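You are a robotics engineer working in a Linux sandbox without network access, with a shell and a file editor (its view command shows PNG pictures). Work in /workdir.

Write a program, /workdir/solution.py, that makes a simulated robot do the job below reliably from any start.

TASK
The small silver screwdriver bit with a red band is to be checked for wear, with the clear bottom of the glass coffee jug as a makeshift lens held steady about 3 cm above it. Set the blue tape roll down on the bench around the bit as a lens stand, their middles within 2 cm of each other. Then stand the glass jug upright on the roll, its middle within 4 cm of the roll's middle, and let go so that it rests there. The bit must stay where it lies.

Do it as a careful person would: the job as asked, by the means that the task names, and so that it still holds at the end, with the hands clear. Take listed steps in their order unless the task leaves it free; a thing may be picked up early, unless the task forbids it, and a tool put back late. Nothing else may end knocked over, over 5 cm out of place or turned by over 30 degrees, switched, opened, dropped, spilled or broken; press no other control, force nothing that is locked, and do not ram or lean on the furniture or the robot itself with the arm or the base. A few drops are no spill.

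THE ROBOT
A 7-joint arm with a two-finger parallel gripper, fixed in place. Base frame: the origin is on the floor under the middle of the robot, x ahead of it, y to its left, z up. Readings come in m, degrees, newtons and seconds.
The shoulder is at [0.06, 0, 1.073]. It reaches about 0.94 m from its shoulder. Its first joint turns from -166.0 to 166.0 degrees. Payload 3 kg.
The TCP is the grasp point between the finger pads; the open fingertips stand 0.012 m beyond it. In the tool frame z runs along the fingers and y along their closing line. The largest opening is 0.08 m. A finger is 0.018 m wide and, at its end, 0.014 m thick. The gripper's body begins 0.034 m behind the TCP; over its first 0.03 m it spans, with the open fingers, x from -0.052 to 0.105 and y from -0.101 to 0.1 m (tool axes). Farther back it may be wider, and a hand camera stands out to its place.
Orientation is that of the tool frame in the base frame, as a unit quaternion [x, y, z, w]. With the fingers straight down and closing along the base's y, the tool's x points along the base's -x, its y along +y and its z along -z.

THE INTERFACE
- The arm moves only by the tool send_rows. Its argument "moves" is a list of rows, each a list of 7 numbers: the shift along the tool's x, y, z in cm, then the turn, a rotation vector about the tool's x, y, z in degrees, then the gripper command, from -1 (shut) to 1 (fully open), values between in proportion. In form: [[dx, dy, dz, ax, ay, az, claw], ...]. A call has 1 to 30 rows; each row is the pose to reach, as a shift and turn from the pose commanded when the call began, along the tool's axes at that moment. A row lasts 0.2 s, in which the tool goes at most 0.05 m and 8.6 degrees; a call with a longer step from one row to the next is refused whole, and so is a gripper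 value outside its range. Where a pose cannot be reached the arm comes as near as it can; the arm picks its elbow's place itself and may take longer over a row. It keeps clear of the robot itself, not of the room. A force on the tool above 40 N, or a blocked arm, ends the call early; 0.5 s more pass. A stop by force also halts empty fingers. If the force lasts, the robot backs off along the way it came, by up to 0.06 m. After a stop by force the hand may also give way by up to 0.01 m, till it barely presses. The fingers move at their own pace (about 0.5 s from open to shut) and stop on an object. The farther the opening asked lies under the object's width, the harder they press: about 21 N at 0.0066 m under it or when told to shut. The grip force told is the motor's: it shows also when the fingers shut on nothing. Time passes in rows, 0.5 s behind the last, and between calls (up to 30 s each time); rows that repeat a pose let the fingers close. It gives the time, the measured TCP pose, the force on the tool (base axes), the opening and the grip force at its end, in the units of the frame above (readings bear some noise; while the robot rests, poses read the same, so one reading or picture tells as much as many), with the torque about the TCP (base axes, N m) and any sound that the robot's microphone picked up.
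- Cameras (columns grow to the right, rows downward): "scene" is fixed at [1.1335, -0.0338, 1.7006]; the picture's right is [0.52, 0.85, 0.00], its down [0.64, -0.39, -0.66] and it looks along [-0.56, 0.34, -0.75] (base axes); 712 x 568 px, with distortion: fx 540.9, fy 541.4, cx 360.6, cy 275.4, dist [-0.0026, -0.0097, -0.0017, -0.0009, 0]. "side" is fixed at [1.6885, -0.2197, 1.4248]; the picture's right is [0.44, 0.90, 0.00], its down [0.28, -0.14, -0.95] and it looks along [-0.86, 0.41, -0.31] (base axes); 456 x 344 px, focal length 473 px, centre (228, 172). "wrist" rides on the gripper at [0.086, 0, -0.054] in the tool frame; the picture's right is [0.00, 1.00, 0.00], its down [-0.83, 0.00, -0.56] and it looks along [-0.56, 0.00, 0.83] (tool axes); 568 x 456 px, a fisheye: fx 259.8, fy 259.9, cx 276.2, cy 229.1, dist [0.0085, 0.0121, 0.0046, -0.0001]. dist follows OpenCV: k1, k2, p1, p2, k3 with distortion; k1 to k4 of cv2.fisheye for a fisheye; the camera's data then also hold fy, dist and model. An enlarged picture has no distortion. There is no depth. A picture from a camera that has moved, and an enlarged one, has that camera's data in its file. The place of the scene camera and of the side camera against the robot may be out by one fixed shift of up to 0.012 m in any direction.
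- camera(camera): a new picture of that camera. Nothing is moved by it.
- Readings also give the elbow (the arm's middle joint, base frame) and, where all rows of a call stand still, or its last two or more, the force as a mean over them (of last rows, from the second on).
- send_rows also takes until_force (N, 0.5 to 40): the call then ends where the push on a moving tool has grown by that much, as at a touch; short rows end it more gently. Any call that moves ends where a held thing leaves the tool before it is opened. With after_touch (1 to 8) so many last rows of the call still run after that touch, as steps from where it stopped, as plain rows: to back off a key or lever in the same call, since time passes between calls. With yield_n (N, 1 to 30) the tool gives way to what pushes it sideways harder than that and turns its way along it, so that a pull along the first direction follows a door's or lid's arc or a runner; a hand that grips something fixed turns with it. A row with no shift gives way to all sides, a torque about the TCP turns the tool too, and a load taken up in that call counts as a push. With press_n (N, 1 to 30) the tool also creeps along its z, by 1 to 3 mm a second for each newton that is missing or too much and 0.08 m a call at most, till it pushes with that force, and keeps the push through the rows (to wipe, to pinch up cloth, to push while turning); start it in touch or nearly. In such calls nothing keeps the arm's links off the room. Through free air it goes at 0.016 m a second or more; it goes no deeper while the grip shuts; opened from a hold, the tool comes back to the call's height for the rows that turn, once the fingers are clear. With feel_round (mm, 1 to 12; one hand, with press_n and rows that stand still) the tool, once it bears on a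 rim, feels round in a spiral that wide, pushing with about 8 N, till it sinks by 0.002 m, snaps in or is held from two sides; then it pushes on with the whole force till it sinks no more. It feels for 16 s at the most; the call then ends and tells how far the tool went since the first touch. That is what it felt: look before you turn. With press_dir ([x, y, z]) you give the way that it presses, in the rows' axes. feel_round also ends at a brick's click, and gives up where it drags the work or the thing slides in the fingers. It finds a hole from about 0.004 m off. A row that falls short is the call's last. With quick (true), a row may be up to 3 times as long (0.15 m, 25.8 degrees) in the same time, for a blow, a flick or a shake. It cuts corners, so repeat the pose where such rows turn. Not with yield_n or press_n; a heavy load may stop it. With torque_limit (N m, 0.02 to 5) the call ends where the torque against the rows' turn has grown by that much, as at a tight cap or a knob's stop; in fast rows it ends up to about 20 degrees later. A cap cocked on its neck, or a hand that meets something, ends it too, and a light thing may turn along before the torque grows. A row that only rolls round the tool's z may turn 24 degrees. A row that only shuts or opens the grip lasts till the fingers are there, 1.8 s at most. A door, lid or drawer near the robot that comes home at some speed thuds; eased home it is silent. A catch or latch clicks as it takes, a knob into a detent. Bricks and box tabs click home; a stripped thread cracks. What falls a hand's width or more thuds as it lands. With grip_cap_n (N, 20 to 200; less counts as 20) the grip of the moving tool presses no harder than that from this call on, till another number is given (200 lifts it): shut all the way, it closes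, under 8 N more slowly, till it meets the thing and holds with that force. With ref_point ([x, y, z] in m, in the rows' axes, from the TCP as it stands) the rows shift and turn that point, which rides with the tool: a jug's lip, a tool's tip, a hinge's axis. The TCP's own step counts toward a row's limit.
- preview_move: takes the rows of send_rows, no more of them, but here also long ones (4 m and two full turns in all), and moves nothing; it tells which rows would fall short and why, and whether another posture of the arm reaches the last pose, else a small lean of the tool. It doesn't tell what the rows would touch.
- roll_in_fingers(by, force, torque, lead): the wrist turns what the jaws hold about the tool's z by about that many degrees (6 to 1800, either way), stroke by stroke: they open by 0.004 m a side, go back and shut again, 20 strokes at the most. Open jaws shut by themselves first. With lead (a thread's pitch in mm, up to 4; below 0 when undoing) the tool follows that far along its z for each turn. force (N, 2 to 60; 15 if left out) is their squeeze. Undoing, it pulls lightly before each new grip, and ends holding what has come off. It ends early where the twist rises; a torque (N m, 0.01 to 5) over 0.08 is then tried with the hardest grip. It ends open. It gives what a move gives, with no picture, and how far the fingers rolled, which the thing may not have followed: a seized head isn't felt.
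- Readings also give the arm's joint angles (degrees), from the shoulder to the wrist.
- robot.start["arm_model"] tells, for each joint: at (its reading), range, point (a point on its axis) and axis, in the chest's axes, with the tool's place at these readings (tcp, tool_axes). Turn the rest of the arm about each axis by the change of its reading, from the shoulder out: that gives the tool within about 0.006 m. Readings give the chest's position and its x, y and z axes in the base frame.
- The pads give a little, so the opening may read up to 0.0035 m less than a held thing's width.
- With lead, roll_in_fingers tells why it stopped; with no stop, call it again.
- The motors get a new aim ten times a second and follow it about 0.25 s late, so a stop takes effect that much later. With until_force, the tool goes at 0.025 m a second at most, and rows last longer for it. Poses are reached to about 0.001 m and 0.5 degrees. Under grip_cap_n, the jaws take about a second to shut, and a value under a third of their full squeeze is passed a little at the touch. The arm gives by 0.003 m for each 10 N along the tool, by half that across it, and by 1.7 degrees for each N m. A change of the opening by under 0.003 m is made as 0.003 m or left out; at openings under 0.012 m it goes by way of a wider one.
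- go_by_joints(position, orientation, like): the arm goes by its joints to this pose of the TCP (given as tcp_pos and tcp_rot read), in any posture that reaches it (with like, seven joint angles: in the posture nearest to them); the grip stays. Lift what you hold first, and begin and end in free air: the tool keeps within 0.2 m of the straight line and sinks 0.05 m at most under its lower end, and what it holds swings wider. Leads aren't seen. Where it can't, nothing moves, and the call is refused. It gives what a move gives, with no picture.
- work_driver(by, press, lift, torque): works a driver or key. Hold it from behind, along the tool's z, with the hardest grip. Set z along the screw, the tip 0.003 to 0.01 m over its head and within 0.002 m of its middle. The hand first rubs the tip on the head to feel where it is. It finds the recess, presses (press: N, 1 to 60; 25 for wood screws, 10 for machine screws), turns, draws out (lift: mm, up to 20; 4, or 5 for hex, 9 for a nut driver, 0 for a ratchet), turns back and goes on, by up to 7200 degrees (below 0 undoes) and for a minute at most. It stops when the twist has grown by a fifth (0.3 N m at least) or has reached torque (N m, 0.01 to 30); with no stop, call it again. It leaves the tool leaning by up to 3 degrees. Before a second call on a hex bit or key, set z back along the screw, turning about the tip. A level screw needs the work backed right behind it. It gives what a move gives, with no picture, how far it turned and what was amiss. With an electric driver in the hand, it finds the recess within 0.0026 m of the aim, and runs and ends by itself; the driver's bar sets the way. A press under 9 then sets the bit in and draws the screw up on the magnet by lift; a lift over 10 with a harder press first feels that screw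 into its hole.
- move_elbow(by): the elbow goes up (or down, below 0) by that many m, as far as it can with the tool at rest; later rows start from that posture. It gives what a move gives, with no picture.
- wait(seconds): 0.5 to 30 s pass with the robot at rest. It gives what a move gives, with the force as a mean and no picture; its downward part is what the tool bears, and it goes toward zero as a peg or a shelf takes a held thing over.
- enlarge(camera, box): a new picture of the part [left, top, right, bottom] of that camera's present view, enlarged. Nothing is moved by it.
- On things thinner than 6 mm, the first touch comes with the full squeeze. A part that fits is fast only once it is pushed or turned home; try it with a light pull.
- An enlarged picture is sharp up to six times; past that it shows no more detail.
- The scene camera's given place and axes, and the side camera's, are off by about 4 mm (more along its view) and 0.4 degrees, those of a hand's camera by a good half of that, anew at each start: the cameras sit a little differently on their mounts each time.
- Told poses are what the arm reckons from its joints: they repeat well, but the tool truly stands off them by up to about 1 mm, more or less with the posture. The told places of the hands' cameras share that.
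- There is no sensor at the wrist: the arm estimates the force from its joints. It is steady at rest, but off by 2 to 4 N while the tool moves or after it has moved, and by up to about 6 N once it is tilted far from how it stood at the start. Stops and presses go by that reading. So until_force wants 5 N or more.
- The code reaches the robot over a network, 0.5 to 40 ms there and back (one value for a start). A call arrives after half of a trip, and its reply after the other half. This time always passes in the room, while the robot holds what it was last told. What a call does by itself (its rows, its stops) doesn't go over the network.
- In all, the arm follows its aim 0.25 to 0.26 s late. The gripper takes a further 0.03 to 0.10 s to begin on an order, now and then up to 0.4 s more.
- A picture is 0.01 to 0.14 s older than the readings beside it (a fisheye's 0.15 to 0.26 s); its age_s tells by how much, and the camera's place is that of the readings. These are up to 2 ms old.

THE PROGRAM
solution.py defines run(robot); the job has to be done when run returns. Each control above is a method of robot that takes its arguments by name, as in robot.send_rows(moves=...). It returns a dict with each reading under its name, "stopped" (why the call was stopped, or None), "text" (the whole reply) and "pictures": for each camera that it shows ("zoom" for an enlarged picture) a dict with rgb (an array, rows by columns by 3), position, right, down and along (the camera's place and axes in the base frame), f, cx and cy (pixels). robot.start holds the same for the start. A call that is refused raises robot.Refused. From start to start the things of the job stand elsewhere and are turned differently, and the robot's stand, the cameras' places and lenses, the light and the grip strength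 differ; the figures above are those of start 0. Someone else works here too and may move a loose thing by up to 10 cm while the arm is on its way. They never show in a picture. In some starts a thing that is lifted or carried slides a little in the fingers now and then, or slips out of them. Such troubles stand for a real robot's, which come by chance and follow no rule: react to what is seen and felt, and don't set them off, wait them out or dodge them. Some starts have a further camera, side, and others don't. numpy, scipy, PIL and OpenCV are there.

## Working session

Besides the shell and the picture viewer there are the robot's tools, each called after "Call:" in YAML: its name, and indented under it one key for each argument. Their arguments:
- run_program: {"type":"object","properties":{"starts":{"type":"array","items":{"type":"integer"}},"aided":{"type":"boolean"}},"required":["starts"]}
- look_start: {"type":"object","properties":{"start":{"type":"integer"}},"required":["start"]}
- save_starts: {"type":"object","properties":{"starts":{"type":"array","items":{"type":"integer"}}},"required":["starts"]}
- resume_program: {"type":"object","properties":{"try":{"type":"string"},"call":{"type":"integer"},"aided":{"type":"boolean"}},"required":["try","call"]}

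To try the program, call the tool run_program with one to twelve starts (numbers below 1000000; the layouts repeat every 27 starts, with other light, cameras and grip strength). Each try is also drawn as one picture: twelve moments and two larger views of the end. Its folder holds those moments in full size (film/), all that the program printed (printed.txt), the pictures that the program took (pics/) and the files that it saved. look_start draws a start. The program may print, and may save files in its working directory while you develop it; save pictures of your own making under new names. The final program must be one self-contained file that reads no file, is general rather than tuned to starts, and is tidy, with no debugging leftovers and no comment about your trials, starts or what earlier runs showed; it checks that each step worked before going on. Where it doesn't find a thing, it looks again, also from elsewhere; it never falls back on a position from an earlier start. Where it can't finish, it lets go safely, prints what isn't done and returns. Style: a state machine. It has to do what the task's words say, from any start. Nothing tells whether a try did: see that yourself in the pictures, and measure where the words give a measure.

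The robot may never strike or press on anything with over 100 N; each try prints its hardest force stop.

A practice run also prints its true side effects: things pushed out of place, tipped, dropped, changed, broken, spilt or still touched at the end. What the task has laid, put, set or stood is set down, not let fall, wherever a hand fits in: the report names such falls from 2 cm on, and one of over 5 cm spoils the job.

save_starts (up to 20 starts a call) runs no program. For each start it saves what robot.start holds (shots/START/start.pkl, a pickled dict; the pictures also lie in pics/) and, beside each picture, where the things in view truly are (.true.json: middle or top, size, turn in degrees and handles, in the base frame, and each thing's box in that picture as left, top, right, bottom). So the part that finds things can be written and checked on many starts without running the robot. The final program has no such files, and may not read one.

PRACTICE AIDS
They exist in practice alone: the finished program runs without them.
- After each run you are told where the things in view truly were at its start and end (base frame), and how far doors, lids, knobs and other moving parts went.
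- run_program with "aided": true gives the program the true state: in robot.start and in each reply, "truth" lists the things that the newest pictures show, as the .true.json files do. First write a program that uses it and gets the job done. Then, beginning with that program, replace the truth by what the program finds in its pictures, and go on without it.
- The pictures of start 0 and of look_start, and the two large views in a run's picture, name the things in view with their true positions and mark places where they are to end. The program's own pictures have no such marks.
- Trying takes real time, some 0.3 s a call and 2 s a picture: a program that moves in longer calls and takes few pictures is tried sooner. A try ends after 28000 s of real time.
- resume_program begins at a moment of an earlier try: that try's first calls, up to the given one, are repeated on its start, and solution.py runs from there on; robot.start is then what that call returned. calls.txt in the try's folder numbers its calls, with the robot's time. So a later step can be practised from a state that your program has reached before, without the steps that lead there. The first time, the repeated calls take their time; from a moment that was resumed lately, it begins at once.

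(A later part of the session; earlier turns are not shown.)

```bash
cd /workdir && ls runs/014_start1095 && sed -n 330,950p solution.py
```

```text
calls.txt
film
film.png
pics
printed.txt
solution.py
    left, right = dark[..., 1:-1] - dark[..., :1], dark[..., 1:-1] - dark[..., -1:]
    stands_out = np.maximum(np.minimum(left, right), np.minimum(-left, -right))
    return np.clip(stands_out, 0, 0.4).mean((1, 2)).max()


def find_bit(view, middle, half):
    """The bit lying on the bench within half of middle, or None: a lone red spot on a grey shaft."""
    top = TopView(view, middle, half + 0.02, BENCH + 0.004, 0.001 if half < 0.3 else 0.0015)
    red = top.of(np.maximum(view.red, 0)) * top.open
    spot, share = top.ring_mean(red, 0, 0.0025)
    ground = cv2.dilate(red, top.ring(0.013, 0.016).astype(np.uint8))
    blue_ground, _ = top.ring_mean(top.of(view.blue) > 0.4, 0.007, 0.016)
    on_bench = (share > 0.9) & (ground < 0.3) & (blue_ground < 0.35)
    found = []
    for peak in top.peaks((spot - ground - 0.05) * on_bench, 4, 0.02):
        distance = apart(top.points, peak)
        near, around = distance < 0.007, ground[distance < 0.001].min()
        redness = red[near].max() - around
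        weights = np.clip(red[near] - around - redness / 2, 0, None) + 1e-9
        band = weights @ top.points[near] / weights.sum()
        fit = min(redness / 0.4, 1) * min(0.5 + shaft_contrast(view, band) / 0.15, 1)
        found.append(Seen(at_height(band, BENCH), UP, fit, 1.0))
    return best_of(found, 0.55)


def find_plate_edge(view, middle, roll):
    """The straight front edge of the clamp's broad blue plate near middle, or None."""
    top = TopView(view, middle, 0.25, BENCH, 0.002)
    blue = top.of(view.blue)
    grey = top.open & (apart(top.points, middle) < 0.05)
    if not grey.any():
        return None
    blue -= np.quantile(blue[grey], 0.3)
    shown = top.open.copy()
    if roll is not None:
        wider = Tube(0.0, ROLL.outer + 0.008, 0.0, ROLL.high + 0.004)
        shown &= misses_tube(wider, view.eye - roll, top.points.reshape(-1, 3) - roll).reshape(shown.shape)
    plate = cv2.morphologyEx((shown & (blue > 0.4)).astype(np.uint8), cv2.MORPH_OPEN, top.disc(0.02))
    bare = cv2.dilate((shown & (blue <= 0.4)).astype(np.uint8), top.disc(top.cell))
    border = top.points[(plate & bare) > 0]
    if len(border) < 60:
        return None
    normals = level(bearing(middle) + np.radians(np.arange(-55, 55.1, 0.5)))
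    bins = np.arange(0.02, 0.22, 0.002)
    votes = np.array([np.histogram((border - middle) @ normal, bins)[0] for normal in normals])
    votes = votes[:, :-1] + votes[:, 1:]
    row, column = np.unravel_index(np.argmax(votes), votes.shape)
    if votes[row, column] < 60:
        return None
    depth = (border - middle) @ normals[row]
    depth = np.median(depth[np.abs(depth - bins[column + 1]) < 0.004])
    return Edge(normals[row], middle @ normals[row] + depth - top.cell / 2)


# ---------------------------------------------------------------------------- moving

SHOULDER = np.array([0.06, 0.0, 1.073])
WRIST_BACK, WRIST_ASIDE = 0.207, 0.088  # the wrist's centre, from the TCP
WRIST_REACH = 0.71  # from the shoulder, with the elbow still a little bent
WRIST_TURNS = np.radians([-100, 190])  # of the hand against the outward heading, short of the joint's stops
HAND_CAMERA = np.array([0.086, 0.0, -0.054])  # in the tool frame
FULL_OPENING = 0.08
MOST_ROWS = 30
TRAVEL = BENCH + 0.21  # the fingers pass over everything within reach at this height
TOUCH_FORCE = 7


class Trouble(Exception):
    """A step did not work."""


def outward(point):
    """The heading from the shoulder to the point."""
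    return bearing(point - SHOULDER)


def tool_axes(heading, tilt):
    """Fingers down, their tips leaning towards the heading by tilt, the camera on the opposite side."""
    x = -np.cos(tilt) * level(heading) - np.sin(tilt) * UP
    z = np.sin(tilt) * level(heading) - np.cos(tilt) * UP
    return np.column_stack([x, np.cross(z, x), z])


def wrist_turn(tcp, axes):
    """How far the hand is turned from the outward heading, the way round that the wrist allows."""
    return wrap(bearing(-axes[:, 0]) - outward(tcp) - WRIST_TURNS.mean()) + WRIST_TURNS.mean()


def in_reach(tcp, axes):
    wrist = tcp - WRIST_BACK * axes[:, 2] - SHOULDER
    along = wrist @ axes[:, 2]
    return np.hypot(along, np.linalg.norm(wrist - along * axes[:, 2]) - WRIST_ASIDE) <= WRIST_REACH


def can_take(tcp, axes):
    return WRIST_TURNS[0] <= wrist_turn(tcp, axes) <= WRIST_TURNS[1] and in_reach(tcp, axes)


def drawn_in(tcp, axes):
    """The place, moved towards the shoulder as far as it takes to reach it."""
    while not in_reach(tcp, axes):
        tcp = tcp - 0.005 * level(outward(tcp))
    return tcp


class Arm:
    """Straight moves of the tool, the jaws and the cameras."""

    def __init__(self, robot):
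        self.robot = robot
        self.opening = FULL_OPENING
        self.read(robot.start)

    def read(self, reply):
        self.tcp = np.array(reply["tcp_pos"], float)
        self.axes = Rotation.from_quat(reply["tcp_rot"]).as_matrix()
        self.width = reply["width"]

    def to_tool(self, point):
        return (point - self.tcp) @ self.axes

    def to_base(self, point):
        return self.tcp + self.axes @ point

    def view(self, camera="wrist", reply=None):
        picture = (reply or self.robot.camera(camera=camera))["pictures"][camera]
        return View(picture, (self.tcp, self.axes, self.width) if camera == "wrist" else None)

    def send(self, motions, **options):
        """Run the rows with the present opening; gives the reason if they were stopped."""
        claw = 2 * self.opening / FULL_OPENING - 1
        reply = self.robot.send_rows(moves=[[*map(float, motion), claw] for motion in motions], **options)
        self.read(reply)
        return reply["stopped"]

    def jaws(self, opening):
        self.opening = opening
        self.send(np.zeros((3, 6)))

    def move(self, tcp, axes=None, step=0.03, climb=1.0):
        """Go to the pose, starting and ending gently.

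        step is the mean length of a row; the height changes within the share climb of the way.
        """
        way = tcp - self.tcp
        turn = np.zeros(3) if axes is None else Rotation.from_matrix(self.axes.T @ axes).as_rotvec(degrees=True)
        count = max(2, int(np.ceil(max(np.linalg.norm(way) / step, np.linalg.norm(turn) / 5))))
        if count > MOST_ROWS:
            self.move(self.tcp + way / 2, self.axes @ Rotation.from_rotvec(turn / 2, degrees=True).as_matrix(), step)
            return self.move(tcp, axes, step)
        shares = (1 - np.cos(np.pi * np.arange(1, count + 1) / count))[:, None] / 2
        shifts = np.minimum(shares / [1, 1, climb], 1) * way
        stopped = self.send(np.hstack([100 * shifts @ self.axes, shares * turn]))
        if np.linalg.norm(self.tcp - tcp) > 0.008:
            raise Trouble(f"the arm did not arrive ({stopped})")

    def lower(self, z, step):
        """Go straight down to the height, or until something is touched; tells whether it was."""
        shift = self.to_tool(at_height(self.tcp, z))
        count = int(np.clip(np.ceil(np.linalg.norm(shift) / step), 1, MOST_ROWS))
        shares = np.arange(1, count + 1) / count
        return self.send(shares[:, None] * np.r_[100 * shift, 0, 0, 0], until_force=TOUCH_FORCE) is not None

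    def rise(self, height):
        """Go straight up, and a little towards the shoulder where the reach calls for it."""
        self.move(drawn_in(self.tcp + UP * height, self.axes))

    def travel(self, tcp, axes):
        """Go to the pose by way of the travelling height, making a wide turn of the hand in two halves."""
        if self.tcp[2] < TRAVEL - 0.005:
            self.rise(TRAVEL - self.tcp[2])
        turns = [wrist_turn(self.tcp, self.axes), wrist_turn(tcp, axes)]
        if np.ptp(turns) > np.radians(110):
            midway = at_height((self.tcp + tcp) / 2, max(self.tcp[2], tcp[2]))
            upright = tool_axes(outward(midway) + np.mean(turns), 0)
            self.move(drawn_in(midway - 0.02 * level(outward(midway)), upright), upright)
        if tcp[2] < TRAVEL:
            self.move(drawn_in(at_height(tcp, TRAVEL), axes), axes)
        self.move(tcp, axes)

    def look_down_on(self, spot, veer=0.0, z=TRAVEL):
        """The hand camera's view from above the spot; veer turns the hand to see it from aside."""
        axes = tool_axes(outward(spot) + veer, np.radians(10))
        self.opening = FULL_OPENING
        self.travel(drawn_in(at_height(spot, z), axes), axes)
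        return self.view()


# ---------------------------------------------------------------------------- handling

# How a thing is seen and handled. wall: radius of the pinched wall; grip, hover: the TCP's
# height over the foot; widths: what the jaws read on that wall; veers, tilts: what the hand may
# take, in degrees; berth: how far from its goal it stays while low; crossing: its height from there on.
Kind = namedtuple("Kind", "name cue tube radius wall grip hover opening widths veers tilts berth crossing")
TAPE_ROLL = Kind("tape roll", "blue", ROLL, radius=ROLL.outer, wall=0.0465, grip=0.021, hover=0.065,
                 opening=0.048, widths=(0.014, 0.028), veers=range(-30, 31, 5), tilts=range(0, 21, 2),
                 berth=0.095, crossing=BENCH + 0.046)
GLASS_JUG = Kind("glass jug", "dark", COLLAR, radius=JUG_RADIUS, wall=0.0485, grip=0.119, hover=0.17,
                 opening=0.042, widths=(0.0015, 0.014), veers=range(-60, 191, 5), tilts=range(-36, 37, 2),
                 berth=0.15, crossing=BENCH + 0.06)

STAND_TOP = BENCH + ROLL.high
CARRYING = BENCH + 0.018  # height of a carried thing on its way
RAISED = STAND_TOP + 0.01  # and at the berth
PLATE_GAP = 0.008  # kept between a carried thing and the clamp's plate
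MOST_SHIFT = 0.0105  # of the roll from the bit, to keep that gap
MOST_SAG, MOST_LEAN = 0.005, np.radians(6)  # in the fingers, before the thing is gripped anew
CAMERA_ROOM = 0.05  # kept between the hand camera and the jug's handle
CONTACT = 0.004  # a foot this close to a surface counts as on it

# One thing to be taken elsewhere: the tool's axes, and the way from the thing's middle to the fingers.
Errand = namedtuple("Errand", "kind thing goal axes side")


def plan_errand(kind, thing, goal, heading, pinch_cost):
    """The most upright pinch on the thing's wall that the arm can take at both ends of the way.

    A tilt that lowers the hand camera costs more than one that raises it.
    """
    options = []
    for veer, tilt in product(np.radians(kind.veers), kind.tilts):
        axes = tool_axes(heading + veer, np.radians(tilt))
        for side in (axes[:, 1], -axes[:, 1]):
            cost = max(1.4 * tilt, -tilt) + 8 * abs(np.sin(veer)) + abs(veer) + pinch_cost(axes, side)
            places = (foot + side * kind.wall + UP * z for foot in (thing.foot, goal) for z in (kind.hover, kind.grip))
            if np.isfinite(cost) and all(can_take(place, axes) for place in places):
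                options.append((cost, Errand(kind, thing, goal, axes, side)))
    if not options:
        raise Trouble(f"the {kind.name} is out of reach")
    return min(options, key=lambda option: option[0])[1]


def fit_loosely(view, kind, foot, axis, drops):
    """The best fit of a thing that may lean, or be lower than expected by one of the drops."""
    cue = getattr(view, kind.cue)
    fits = [fit_tube(view, cue, kind.tube, foot - UP * drop, axis, loose=True) for drop in drops]
    return max(fits, key=lambda seen: seen.fit * (seen.shown > 0.3))


class Load:
    """A thing in the fingers. Its sliding is measured against the picture taken on gripping it."""

    def __init__(self, arm, kind, seen, base):
        self.arm, self.kind = arm, kind
        self.first = self.latest = self.in_tool_frame(seen)
        self.rest = at_height(seen.foot, base)  # the last place passed where it can be put down
        self.seat = arm.to_tool(self.rest)

    def in_tool_frame(self, seen):
        return seen._replace(foot=self.arm.to_tool(seen.foot), axis=seen.axis @ self.arm.axes)

    @property
    def foot(self):
        return self.arm.to_base(self.seat + self.latest.foot - self.first.foot)

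    @property
    def lean(self):
        return np.arccos(np.clip(self.latest.axis @ self.first.axis, -1, 1))

    @property
    def lowest(self):
        return self.foot[2] - self.kind.radius * np.sin(self.lean)

    @property
    def held(self):
        return self.kind.widths[0] < self.arm.width < self.kind.widths[1]

    @property
    def firm(self):
        sag = self.first.foot @ self.first.axis - self.latest.foot @ self.latest.axis
        return sag < MOST_SAG and self.lean < MOST_LEAN

    def rests_at(self, z):
        return self.lowest < z + CONTACT and self.foot[2] > z - CONTACT

    def watch(self):
        """Measure how it sits in the fingers now; gives the view."""
        if not self.held:
            raise Trouble(f"the {self.kind.name} slipped out of the fingers")
        view = self.arm.view()
        foot, axis = self.arm.to_base(self.first.foot), self.arm.axes @ self.first.axis
        seen = fit_loosely(view, self.kind, foot, axis, np.arange(0, 0.031, 0.005))
        if seen.fit < 0.7 * self.first.fit:
            raise Trouble(f"the {self.kind.name} is no longer seen in its place in the fingers")
        self.latest = self.in_tool_frame(seen)
        return view

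    def bring(self, spot, z, step=0.015, climb=1.0):
        """Bring its foot over the spot, with its lowest point at the height z."""
        self.arm.move(self.arm.tcp + at_height(spot - self.foot, z - self.lowest), step=step, climb=climb)

    def lower_onto(self, z):
        """Lower it until it bears on something at the height z; tells whether it does."""
        for _ in range(3):
            touched = self.arm.lower(self.arm.tcp[2] - (self.foot[2] - z) - 0.007, step=0.003)
            if touched and self.rests_at(z):
                return True
            self.watch()
            if self.rests_at(z):
                return True
        return False


# ---------------------------------------------------------------------------- the job

NEAR = 0.13  # how far around its last place a thing is sought first
ALL_AROUND = 1.0
MOST_TROUBLES, MOST_GRIPS, MOST_SEARCHES = 16, 20, 3


def rough_places(find, views):
    """Where the views show the thing within the robot's reach, the clearest first."""
    found = [find(view, SHOULDER, ALL_AROUND) for view in views]
    found = [seen for seen in found if seen is not None and apart(seen.foot, SHOULDER) < ALL_AROUND]
    return (seen.foot for seen in sorted(found, key=lambda seen: -seen.fit * seen.shown))


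class Job:
    """The state machine: each state does one step and returns the next state."""

    def __init__(self, robot):
        self.robot = robot
        self.arm = Arm(robot)
        self.fixed_cameras = [name for name in ("scene", "side") if name in robot.start["pictures"]]
        self.bit = self.roll = self.jug = None  # where each was last seen
        self.bit_at_first = self.edge = self.jug_side = None
        self.errand = self.load = None
        self.roll_placed = self.jug_placed = False
        self.troubles = self.grips = self.failed_searches = 0

    def run(self):
        state = self.survey
        while state is not None:
            try:
                state = state()
            except (Trouble, self.robot.Refused) as trouble:
                print(f"{state.__name__}: {trouble}")
                self.troubles += 1
                worth_going_on = self.troubles < MOST_TROUBLES and self.failed_searches < MOST_SEARCHES
                state = self.recover if worth_going_on else self.give_up

    # ---- states

    def survey(self):
        """Take the rough places of the three things from the first pictures."""
        views = [self.arm.view(camera, self.robot.start) for camera in self.robot.start["pictures"]]
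        self.bit, self.roll, self.jug = (next(rough_places(find, views), None)
                                         for find in (find_bit, find_roll, find_jug))
        return self.inspect_bit

    def inspect_bit(self):
        """Look at the bit, at the room around it and at whether the roll surrounds it."""
        bit, view = self.locate(self.find_bit_or_cover, self.bit, "bit")
        self.bit = bit.foot
        if self.bit_at_first is None:
            self.bit_at_first = bit.foot
        roll = find_roll(view, self.bit, NEAR)
        if roll is not None:
            self.roll = roll.foot
        self.roll_placed = roll is not None and apart(roll.foot, self.bit) < 0.016
        self.edge = self.edge or find_plate_edge(view, self.bit, self.roll)
        for veer in np.radians([30, -30]):
            self.edge = self.edge or find_plate_edge(self.arm.look_down_on(self.bit, veer), self.bit, self.roll)
        return self.aim_at_jug if self.roll_placed else self.aim_at_roll

    def aim_at_roll(self):
        """Plan to pinch the roll on the side away from the jug, the hand parallel to the plate's edge."""
        roll, _ = self.locate(find_roll, self.roll, TAPE_ROLL.name)
        self.roll = roll.foot
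        goal = self.clear_of_plate(self.bit, ROLL.outer, MOST_SHIFT)
        heading = outward(goal) if self.edge is None else bearing(self.edge.normal)
        to_jug = unit(goal - roll.foot if self.jug is None else self.jug - goal)
        self.errand = plan_errand(TAPE_ROLL, roll, goal, heading, lambda _, side: 15 * np.sign(side @ to_jug))
        return self.grip

    def aim_at_jug(self):
        """Find the jug on the bench and plan its way onto the roll."""
        jug, _ = self.locate(find_jug, self.jug, GLASS_JUG.name)
        self.plan_jug(jug, at_height(self.roll, STAND_TOP))
        return self.grip

    def grip(self):
        """Come down astride the wall, making sure that the thing is still there, and pinch it."""
        self.grips += 1
        if self.grips > MOST_GRIPS:
            return self.give_up
        arm, (kind, thing, _, axes, side) = self.arm, self.errand
        arm.opening = kind.opening
        arm.travel(thing.foot + side * kind.wall + UP * kind.hover, axes)
        foot = self.confirm_place(thing.foot)
        arm.move(foot + side * kind.wall + UP * kind.hover, axes)
        depth = foot[2] + kind.grip
        if arm.lower(depth, step=0.005) and arm.lower(depth, step=0.005):
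            arm.rise(0.002)
        if arm.tcp[2] > depth + 0.007:
            raise Trouble(f"the fingers met something at the {kind.name}")
        self.confirm_place(foot)
        arm.jaws(0.0)
        seen = fit_loosely(arm.view(), kind, foot, UP, (-0.006, 0.0, 0.006))
        load = Load(arm, kind, seen, foot[2])
        if not load.held or seen.fit < 0.5 or apart(load.foot, foot) > 0.02:
            raise Trouble(f"the fingers have not got the wall of the {kind.name}")
        self.load = load
        return self.carry

    def carry(self):
        """Carry the load low and clear of the plate up to the goal's berth."""
        load, (kind, _, goal, _, _) = self.load, self.errand
        if load.rest[2] > BENCH or apart(load.rest, goal) < kind.berth + 0.02:
            return self.cross
        load.bring(load.rest, CARRYING, step=0.008)
        self.confirm_grip()
        corner = self.clear_of_plate(load.rest, kind.radius)
        if apart(corner, load.rest) > 0.02:
            load.bring(corner, CARRYING)
        halt = self.halt_on_way(corner)
        load.bring(halt, CARRYING)
        load.rest = halt
        self.confirm_grip()
        return self.cross

    def cross(self):
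        """Raise the load and, if it sits firmly and its goal is still there, take it over the goal."""
        load = self.load
        load.bring(load.rest, RAISED, step=0.008)
        self.confirm_goal(self.confirm_grip())
        load.bring(self.errand.goal, load.kind.crossing, step=0.02, climb=0.2)
        return self.set_down

    def set_down(self):
        """Centre the load over the goal, lower it until it rests there and let go."""
        load, goal = self.load, self.errand.goal
        self.confirm_goal(load.watch())
        if apart(load.foot, goal) > (0.03 if load.rests_at(goal[2]) else 0.003):
            load.bring(goal, max(load.lowest, goal[2] + 0.008))
        if not load.lower_onto(goal[2]):
            raise Trouble(f"the {load.kind.name} does not come to rest at its goal")
        self.let_go()
        return self.inspection()

    def inspect_stack(self):
        """With the hand well above it, see whether the jug stands upright and centred on the roll."""
        views = (self.arm.look_down_on(self.roll, veer, z=TRAVEL + 0.06) for veer in np.radians([0, 30, -30]))
        sights = ((find_jug(view, self.roll, 0.06, base=STAND_TOP), view) for view in views)
        jug, view = next((sight for sight in sights if sight[0] is not None), (None, None))
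        if jug is None:
            return self.inspect_bit
        roll, bit = find_roll(view, self.roll, 0.04), find_bit(view, self.bit, 0.03)
        self.roll = self.roll if roll is None else roll.foot
        self.bit = self.bit if bit is None else bit.foot
        middle = jug.foot + level(jug.handle) * (HANDLE_REACH - JUG_RADIUS) / 2
        self.roll_placed = apart(self.roll, self.bit) < 0.02
        self.jug_placed = apart(jug.foot, self.roll) < 0.018 and apart(middle, self.roll) < 0.034
        if self.roll_placed and self.jug_placed:
            return self.finish
        self.plan_jug(jug, at_height(self.roll, STAND_TOP) if self.roll_placed else self.jug_berth())
        return self.grip

    def recover(self):
        """Free the hand, then look at how things stand."""
        self.take_load_aside()
        self.free_hand()
        return self.inspection()

    def finish(self):
        if apart(self.bit, self.bit_at_first) > 0.01:
            print("The jug stands on the roll around the bit, but the bit has not stayed where it lay.")
        else:
            print("Done: the roll surrounds the bit, and the jug stands on the roll.")

    def give_up(self):
        """Let go safely and tell what is not done."""
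        for step in (self.take_load_aside, self.free_hand):
            try:
                step()
            except (Trouble, self.robot.Refused) as trouble:
                print(f"{step.__name__}: {trouble}")
        if not self.roll_placed:
            print("Not done: the tape roll is not around the bit.")
        if not self.jug_placed:
            print("Not done: the jug does not stand on the roll.")

    # ---- looking

    def inspection(self):
        """The state that looks at the result so far."""
        stacked = self.jug is not None and self.roll is not None and apart(self.jug, self.roll) < 0.09
        return self.inspect_stack if stacked else self.inspect_bit

    def find_bit_or_cover(self, view, middle, half):
        """The bit; while the roll's wall lies over the place where it was seen, that place."""
        bit = find_bit(view, middle, half)
        if bit is None and self.bit_at_first is not None:
            roll = find_roll(view, self.bit, NEAR)
            if roll is not None and ROLL.inner - 0.015 < apart(roll.foot, self.bit) < ROLL.outer + 0.008:
                return roll._replace(foot=self.bit)
        return bit

    def places_to_try(self, find, last):
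        """Where the thing last was, then what the cameras suggest while the hand swings along the bench."""
        if last is not None:
            yield last
        heading = outward(self.arm.tcp)
        for swing in np.radians([0, -30, 30, -60, 60]):
            views = [self.arm.look_down_on(SHOULDER + 0.5 * level(heading + swing), z=TRAVEL + 0.12)]
            yield from rough_places(find, views + [self.arm.view(camera) for camera in self.fixed_cameras])

    def locate(self, find, last, name):
        """The thing as the hand camera sees it from close above, and that view."""
        tried = []
        for spot in self.places_to_try(find, last):
            if any(apart(spot, other) < 0.03 for other in tried):
                continue
            tried.append(spot)
            for veer in np.radians([0, 30, -30]):
                view = self.arm.look_down_on(spot, veer)
                seen = find(view, spot, NEAR)
                if seen is not None:
                    return seen, view
        self.failed_searches += 1
        raise Trouble(f"the {name} is nowhere to be seen")

    def confirm_place(self, foot):
        """The exact place of the thing to be gripped, which has to be at foot still."""
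        kind, view = self.errand.kind, self.arm.view()
        seen = fit_standing(view, getattr(view, kind.cue), kind.tube, foot, 0.012)
        if seen.fit < 0.55 or apart(seen.foot, foot) > 0.015:
            raise Trouble(f"the {kind.name} is not where it was")
        return seen.foot

    def confirm_grip(self):
        view = self.load.watch()
        if not self.load.firm:
            raise Trouble(f"the {self.load.kind.name} has slid in the fingers")
        return view

    def confirm_goal(self, view):
        """What the load is meant for may be hidden by it, but must not show clearly elsewhere."""
        find, place = (find_bit, self.bit) if self.load.kind is TAPE_ROLL else (find_roll, self.roll)
        seen = find(view, place, NEAR)
        if seen is not None and seen.fit > 0.85 and apart(seen.foot, place) > 0.025:
            raise Trouble(f"the goal of the {self.load.kind.name} has moved")

    # ---- planning

    def clear_of_plate(self, spot, radius, most=np.inf):
        if self.edge is None:
            return spot
        overlap = spot @ self.edge.normal + radius + PLATE_GAP - self.edge.offset
        return spot - self.edge.normal * np.clip(overlap, 0, most)

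    def halt_on_way(self, start):
        """The last place on the straight way at which the load could be put down clear of its goal."""
        kind, thing, goal, _, _ = self.errand
        tip = np.zeros(3) if thing.handle is None else level(thing.handle) * HANDLE_REACH
        halt = start
        for spot in np.linspace(start, self.clear_of_plate(at_height(goal, BENCH), kind.radius), 60):
            if apart(spot, goal) < kind.berth or apart(spot + tip, goal) < ROLL.outer + 0.025:
                break
            halt = spot
        return halt

    def jug_berth(self):
        """A place beside the roll, on the side that the jug came from."""
        return self.clear_of_plate(self.bit + 0.2 * self.jug_side, JUG_RADIUS)

    def plan_jug(self, jug, goal):
        """Plan to pinch the jug's rim between handle and spout, with the hand camera clear of the handle."""
        self.jug = at_height(jug.foot, BENCH)
        if self.jug_side is None or apart(jug.foot, self.bit) > 0.1:
            self.jug_side = unit(self.jug - self.bit)
        ahead = level(bearing(goal - jug.foot))
        handle = handle_points(jug.handle)

        def pinch_cost(axes, side):
            from_handle = np.degrees(abs(wrap(bearing(side) - jug.handle)))
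            camera = side * GLASS_JUG.wall + UP * GLASS_JUG.grip + axes @ HAND_CAMERA
            if not 45 <= from_handle <= 130 or np.linalg.norm(handle - camera, axis=1).min() < CAMERA_ROOM:
                return np.inf
            return 0.1 * abs(from_handle - 70) - 3 * side @ ahead

        self.errand = plan_errand(GLASS_JUG, jug, goal, outward(jug.foot), pinch_cost)

    # ---- letting go

    def take_load_aside(self):
        """Bring a load that is still held over a place where it can stand."""
        load = self.load
        if load is None or not load.held:
            return
        if apart(load.foot, self.errand.goal) > load.kind.berth - 0.03:
            load.bring(self.clear_of_plate(load.foot, load.kind.radius), max(load.lowest, BENCH + CONTACT))
        elif apart(load.foot, load.rest) > 0.03:
            load.bring(load.foot, max(load.lowest, RAISED))
            load.bring(load.rest, load.lowest)

    def free_hand(self):
        """Lower a load until it touches, open the fingers and take them out of the way."""
        load = self.load
        if load is not None and load.held:
            height = self.arm.to_base(load.seat)[2] - load.rest[2]
            self.arm.lower(self.arm.tcp[2] - height - CONTACT, step=0.003)
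        if load is not None or (self.errand is not None and self.arm.tcp[2] < TRAVEL - 0.005):
            self.let_go()

    def let_go(self):
        kind = self.errand.kind
        if self.load is not None and kind is TAPE_ROLL:
            self.roll = at_height(self.load.foot, BENCH)
        elif self.load is not None:
            self.jug = at_height(self.load.foot, BENCH)
        self.arm.jaws(kind.opening)
        self.load = None
        self.arm.rise(kind.hover - kind.grip)


def run(robot):
    Job(robot).run()
```

```bash
cd /workdir && python3 - <<'E'
import numpy as np
d={1092:((.664,.301),(.641,.295),(.666,.302)),1093:((.569,.458),(.572,.479),(.57,.46)),1094:((.656,.379),(.642,.4),(.664,.385)),
1095:((.221,.74),(.24,.735),(.221,.742)),1096:((.693,.403),(.683,.386),(.696,.404)),1097:((.65,.401),(.636,.385),(.654,.402)),
1098:((.62,.391),(.632,.377),(.622,.394)),1099:((.729,.358),(.718,.34),(.731,.36)),1100:((.793,.242),(.775,.241),(.802,.251)),
1101:((.662,.438),(.651,.451),(.662,.438)),1102:((.663,.31),(.681,.323),(.666,.311)),1103:((.609,.403),(.587,.401),(.611,.403)),
1104:((.68,.298),(.656,.293),(.684,.3)),1105:((.615,.384),(.592,.387),(.616,.385)),1106:((.609,.4),(.593,.388),(.611,.398)),
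20007:((.731,.376),(.709,.382),(.741,.383)),20022:((.22,.74),(.244,.743),(.221,.742)),20023:((.693,.402),(.681,.384),(.696,.404)),
20026:((.728,.359),(.716,.343),(.731,.36)),20027:((.793,.244),(.774,.246),(.802,.251)),345678:((.683,.3),(.662,.299),(.684,.3)),
456789:((.632,.396),(.629,.379),(.635,.398)),567890:((.607,.397),(.59,.387),(.611,.398)),678901:((.567,.458),(.569,.479),(.57,.46))}
a=np.array(list(d.values()))
print('roll-bit max mm',1000*np.linalg.norm(a[:,0]-a[:,2],axis=1).max(),'jug-roll max mm',1000*np.linalg.norm(a[:,0]-a[:,1],axis=1).max())
E
grep -H -v '^Done' runs/01[345]_*/printed.txt; echo; grep -l '^Done' runs/01[345]_*/printed.txt | wc -l; cmp solution.py runs/015_start678901/solution.py && cmp solution.py runs/013_start1080/solution.py && echo unchanged; grep -n -i -E 'truth|open\(|imwrite|pickle' solution.py
```

```text
roll-bit max mm 12.727922061357866 jug-roll max mm 25.238858928247947
runs/013_start1084/printed.txt:grip: the tape roll is not where it was
runs/013_start1086/printed.txt:carry: the tape roll has slid in the fingers
runs/013_start1089/printed.txt:grip: the glass jug is not where it was
runs/014_start1092/printed.txt:grip: the tape roll is not where it was
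runs/014_start1095/printed.txt:carry: the glass jug has slid in the fingers
runs/014_start1095/printed.txt:grip: the glass jug is not where it was
runs/014_start1096/printed.txt:grip: the tape roll is not where it was
runs/014_start1098/printed.txt:cross: the glass jug has slid in the fingers
runs/014_start1103/printed.txt:grip: the tape roll is not where it was
runs/015_start1104/printed.txt:grip: the tape roll is not where it was
runs/015_start1105/printed.txt:grip: the tape roll is not where it was
runs/015_start20026/printed.txt:grip: the tape roll is not where it was
runs/015_start345678/printed.txt:grip: the glass jug is not where it was
runs/015_start456789/printed.txt:grip: the tape roll is not where it was

36
unchanged
```

View /workdir/runs/015_start20027/film.png

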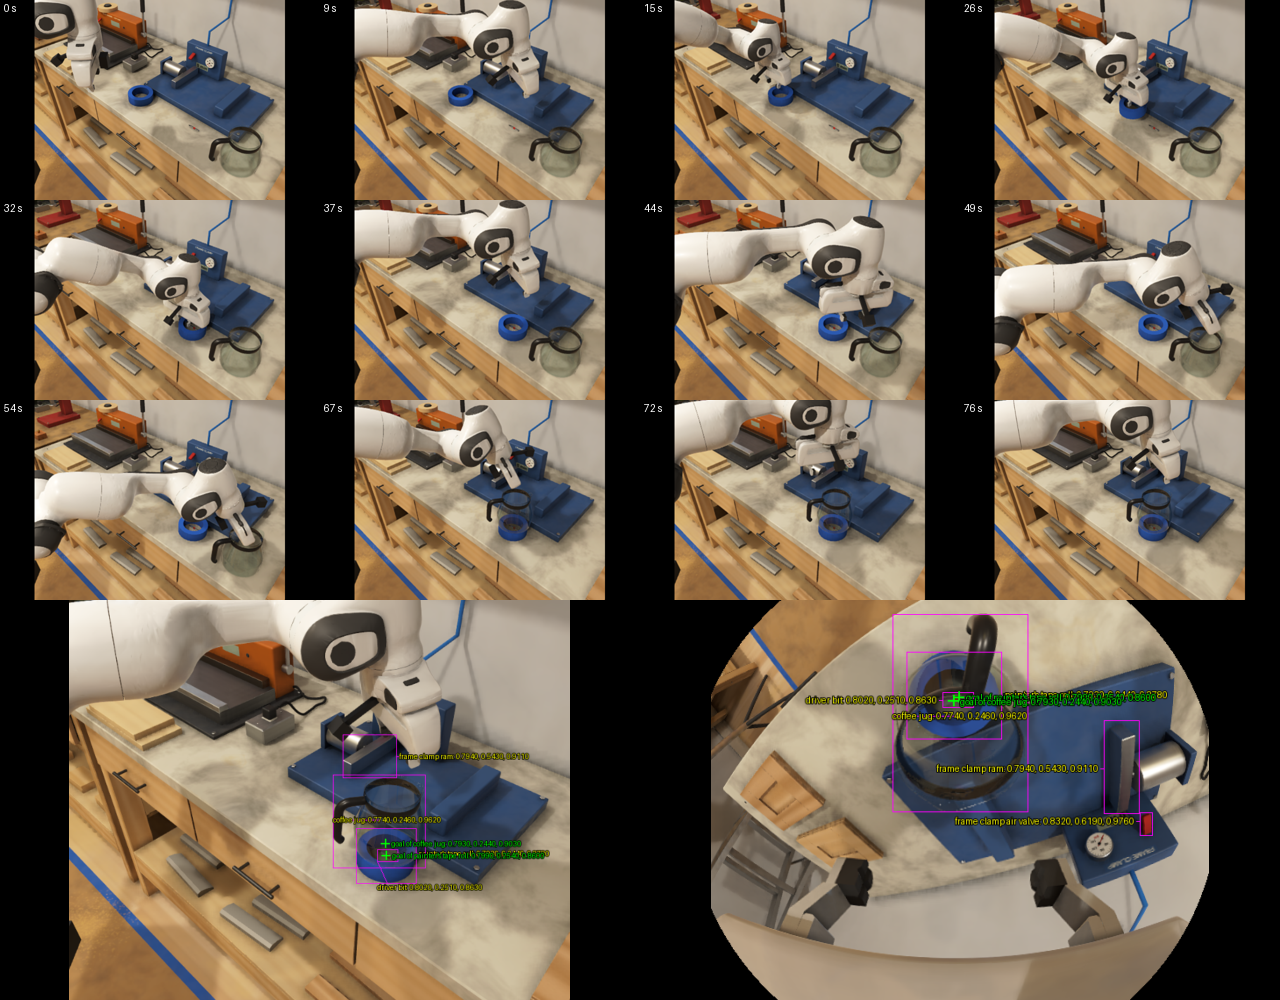

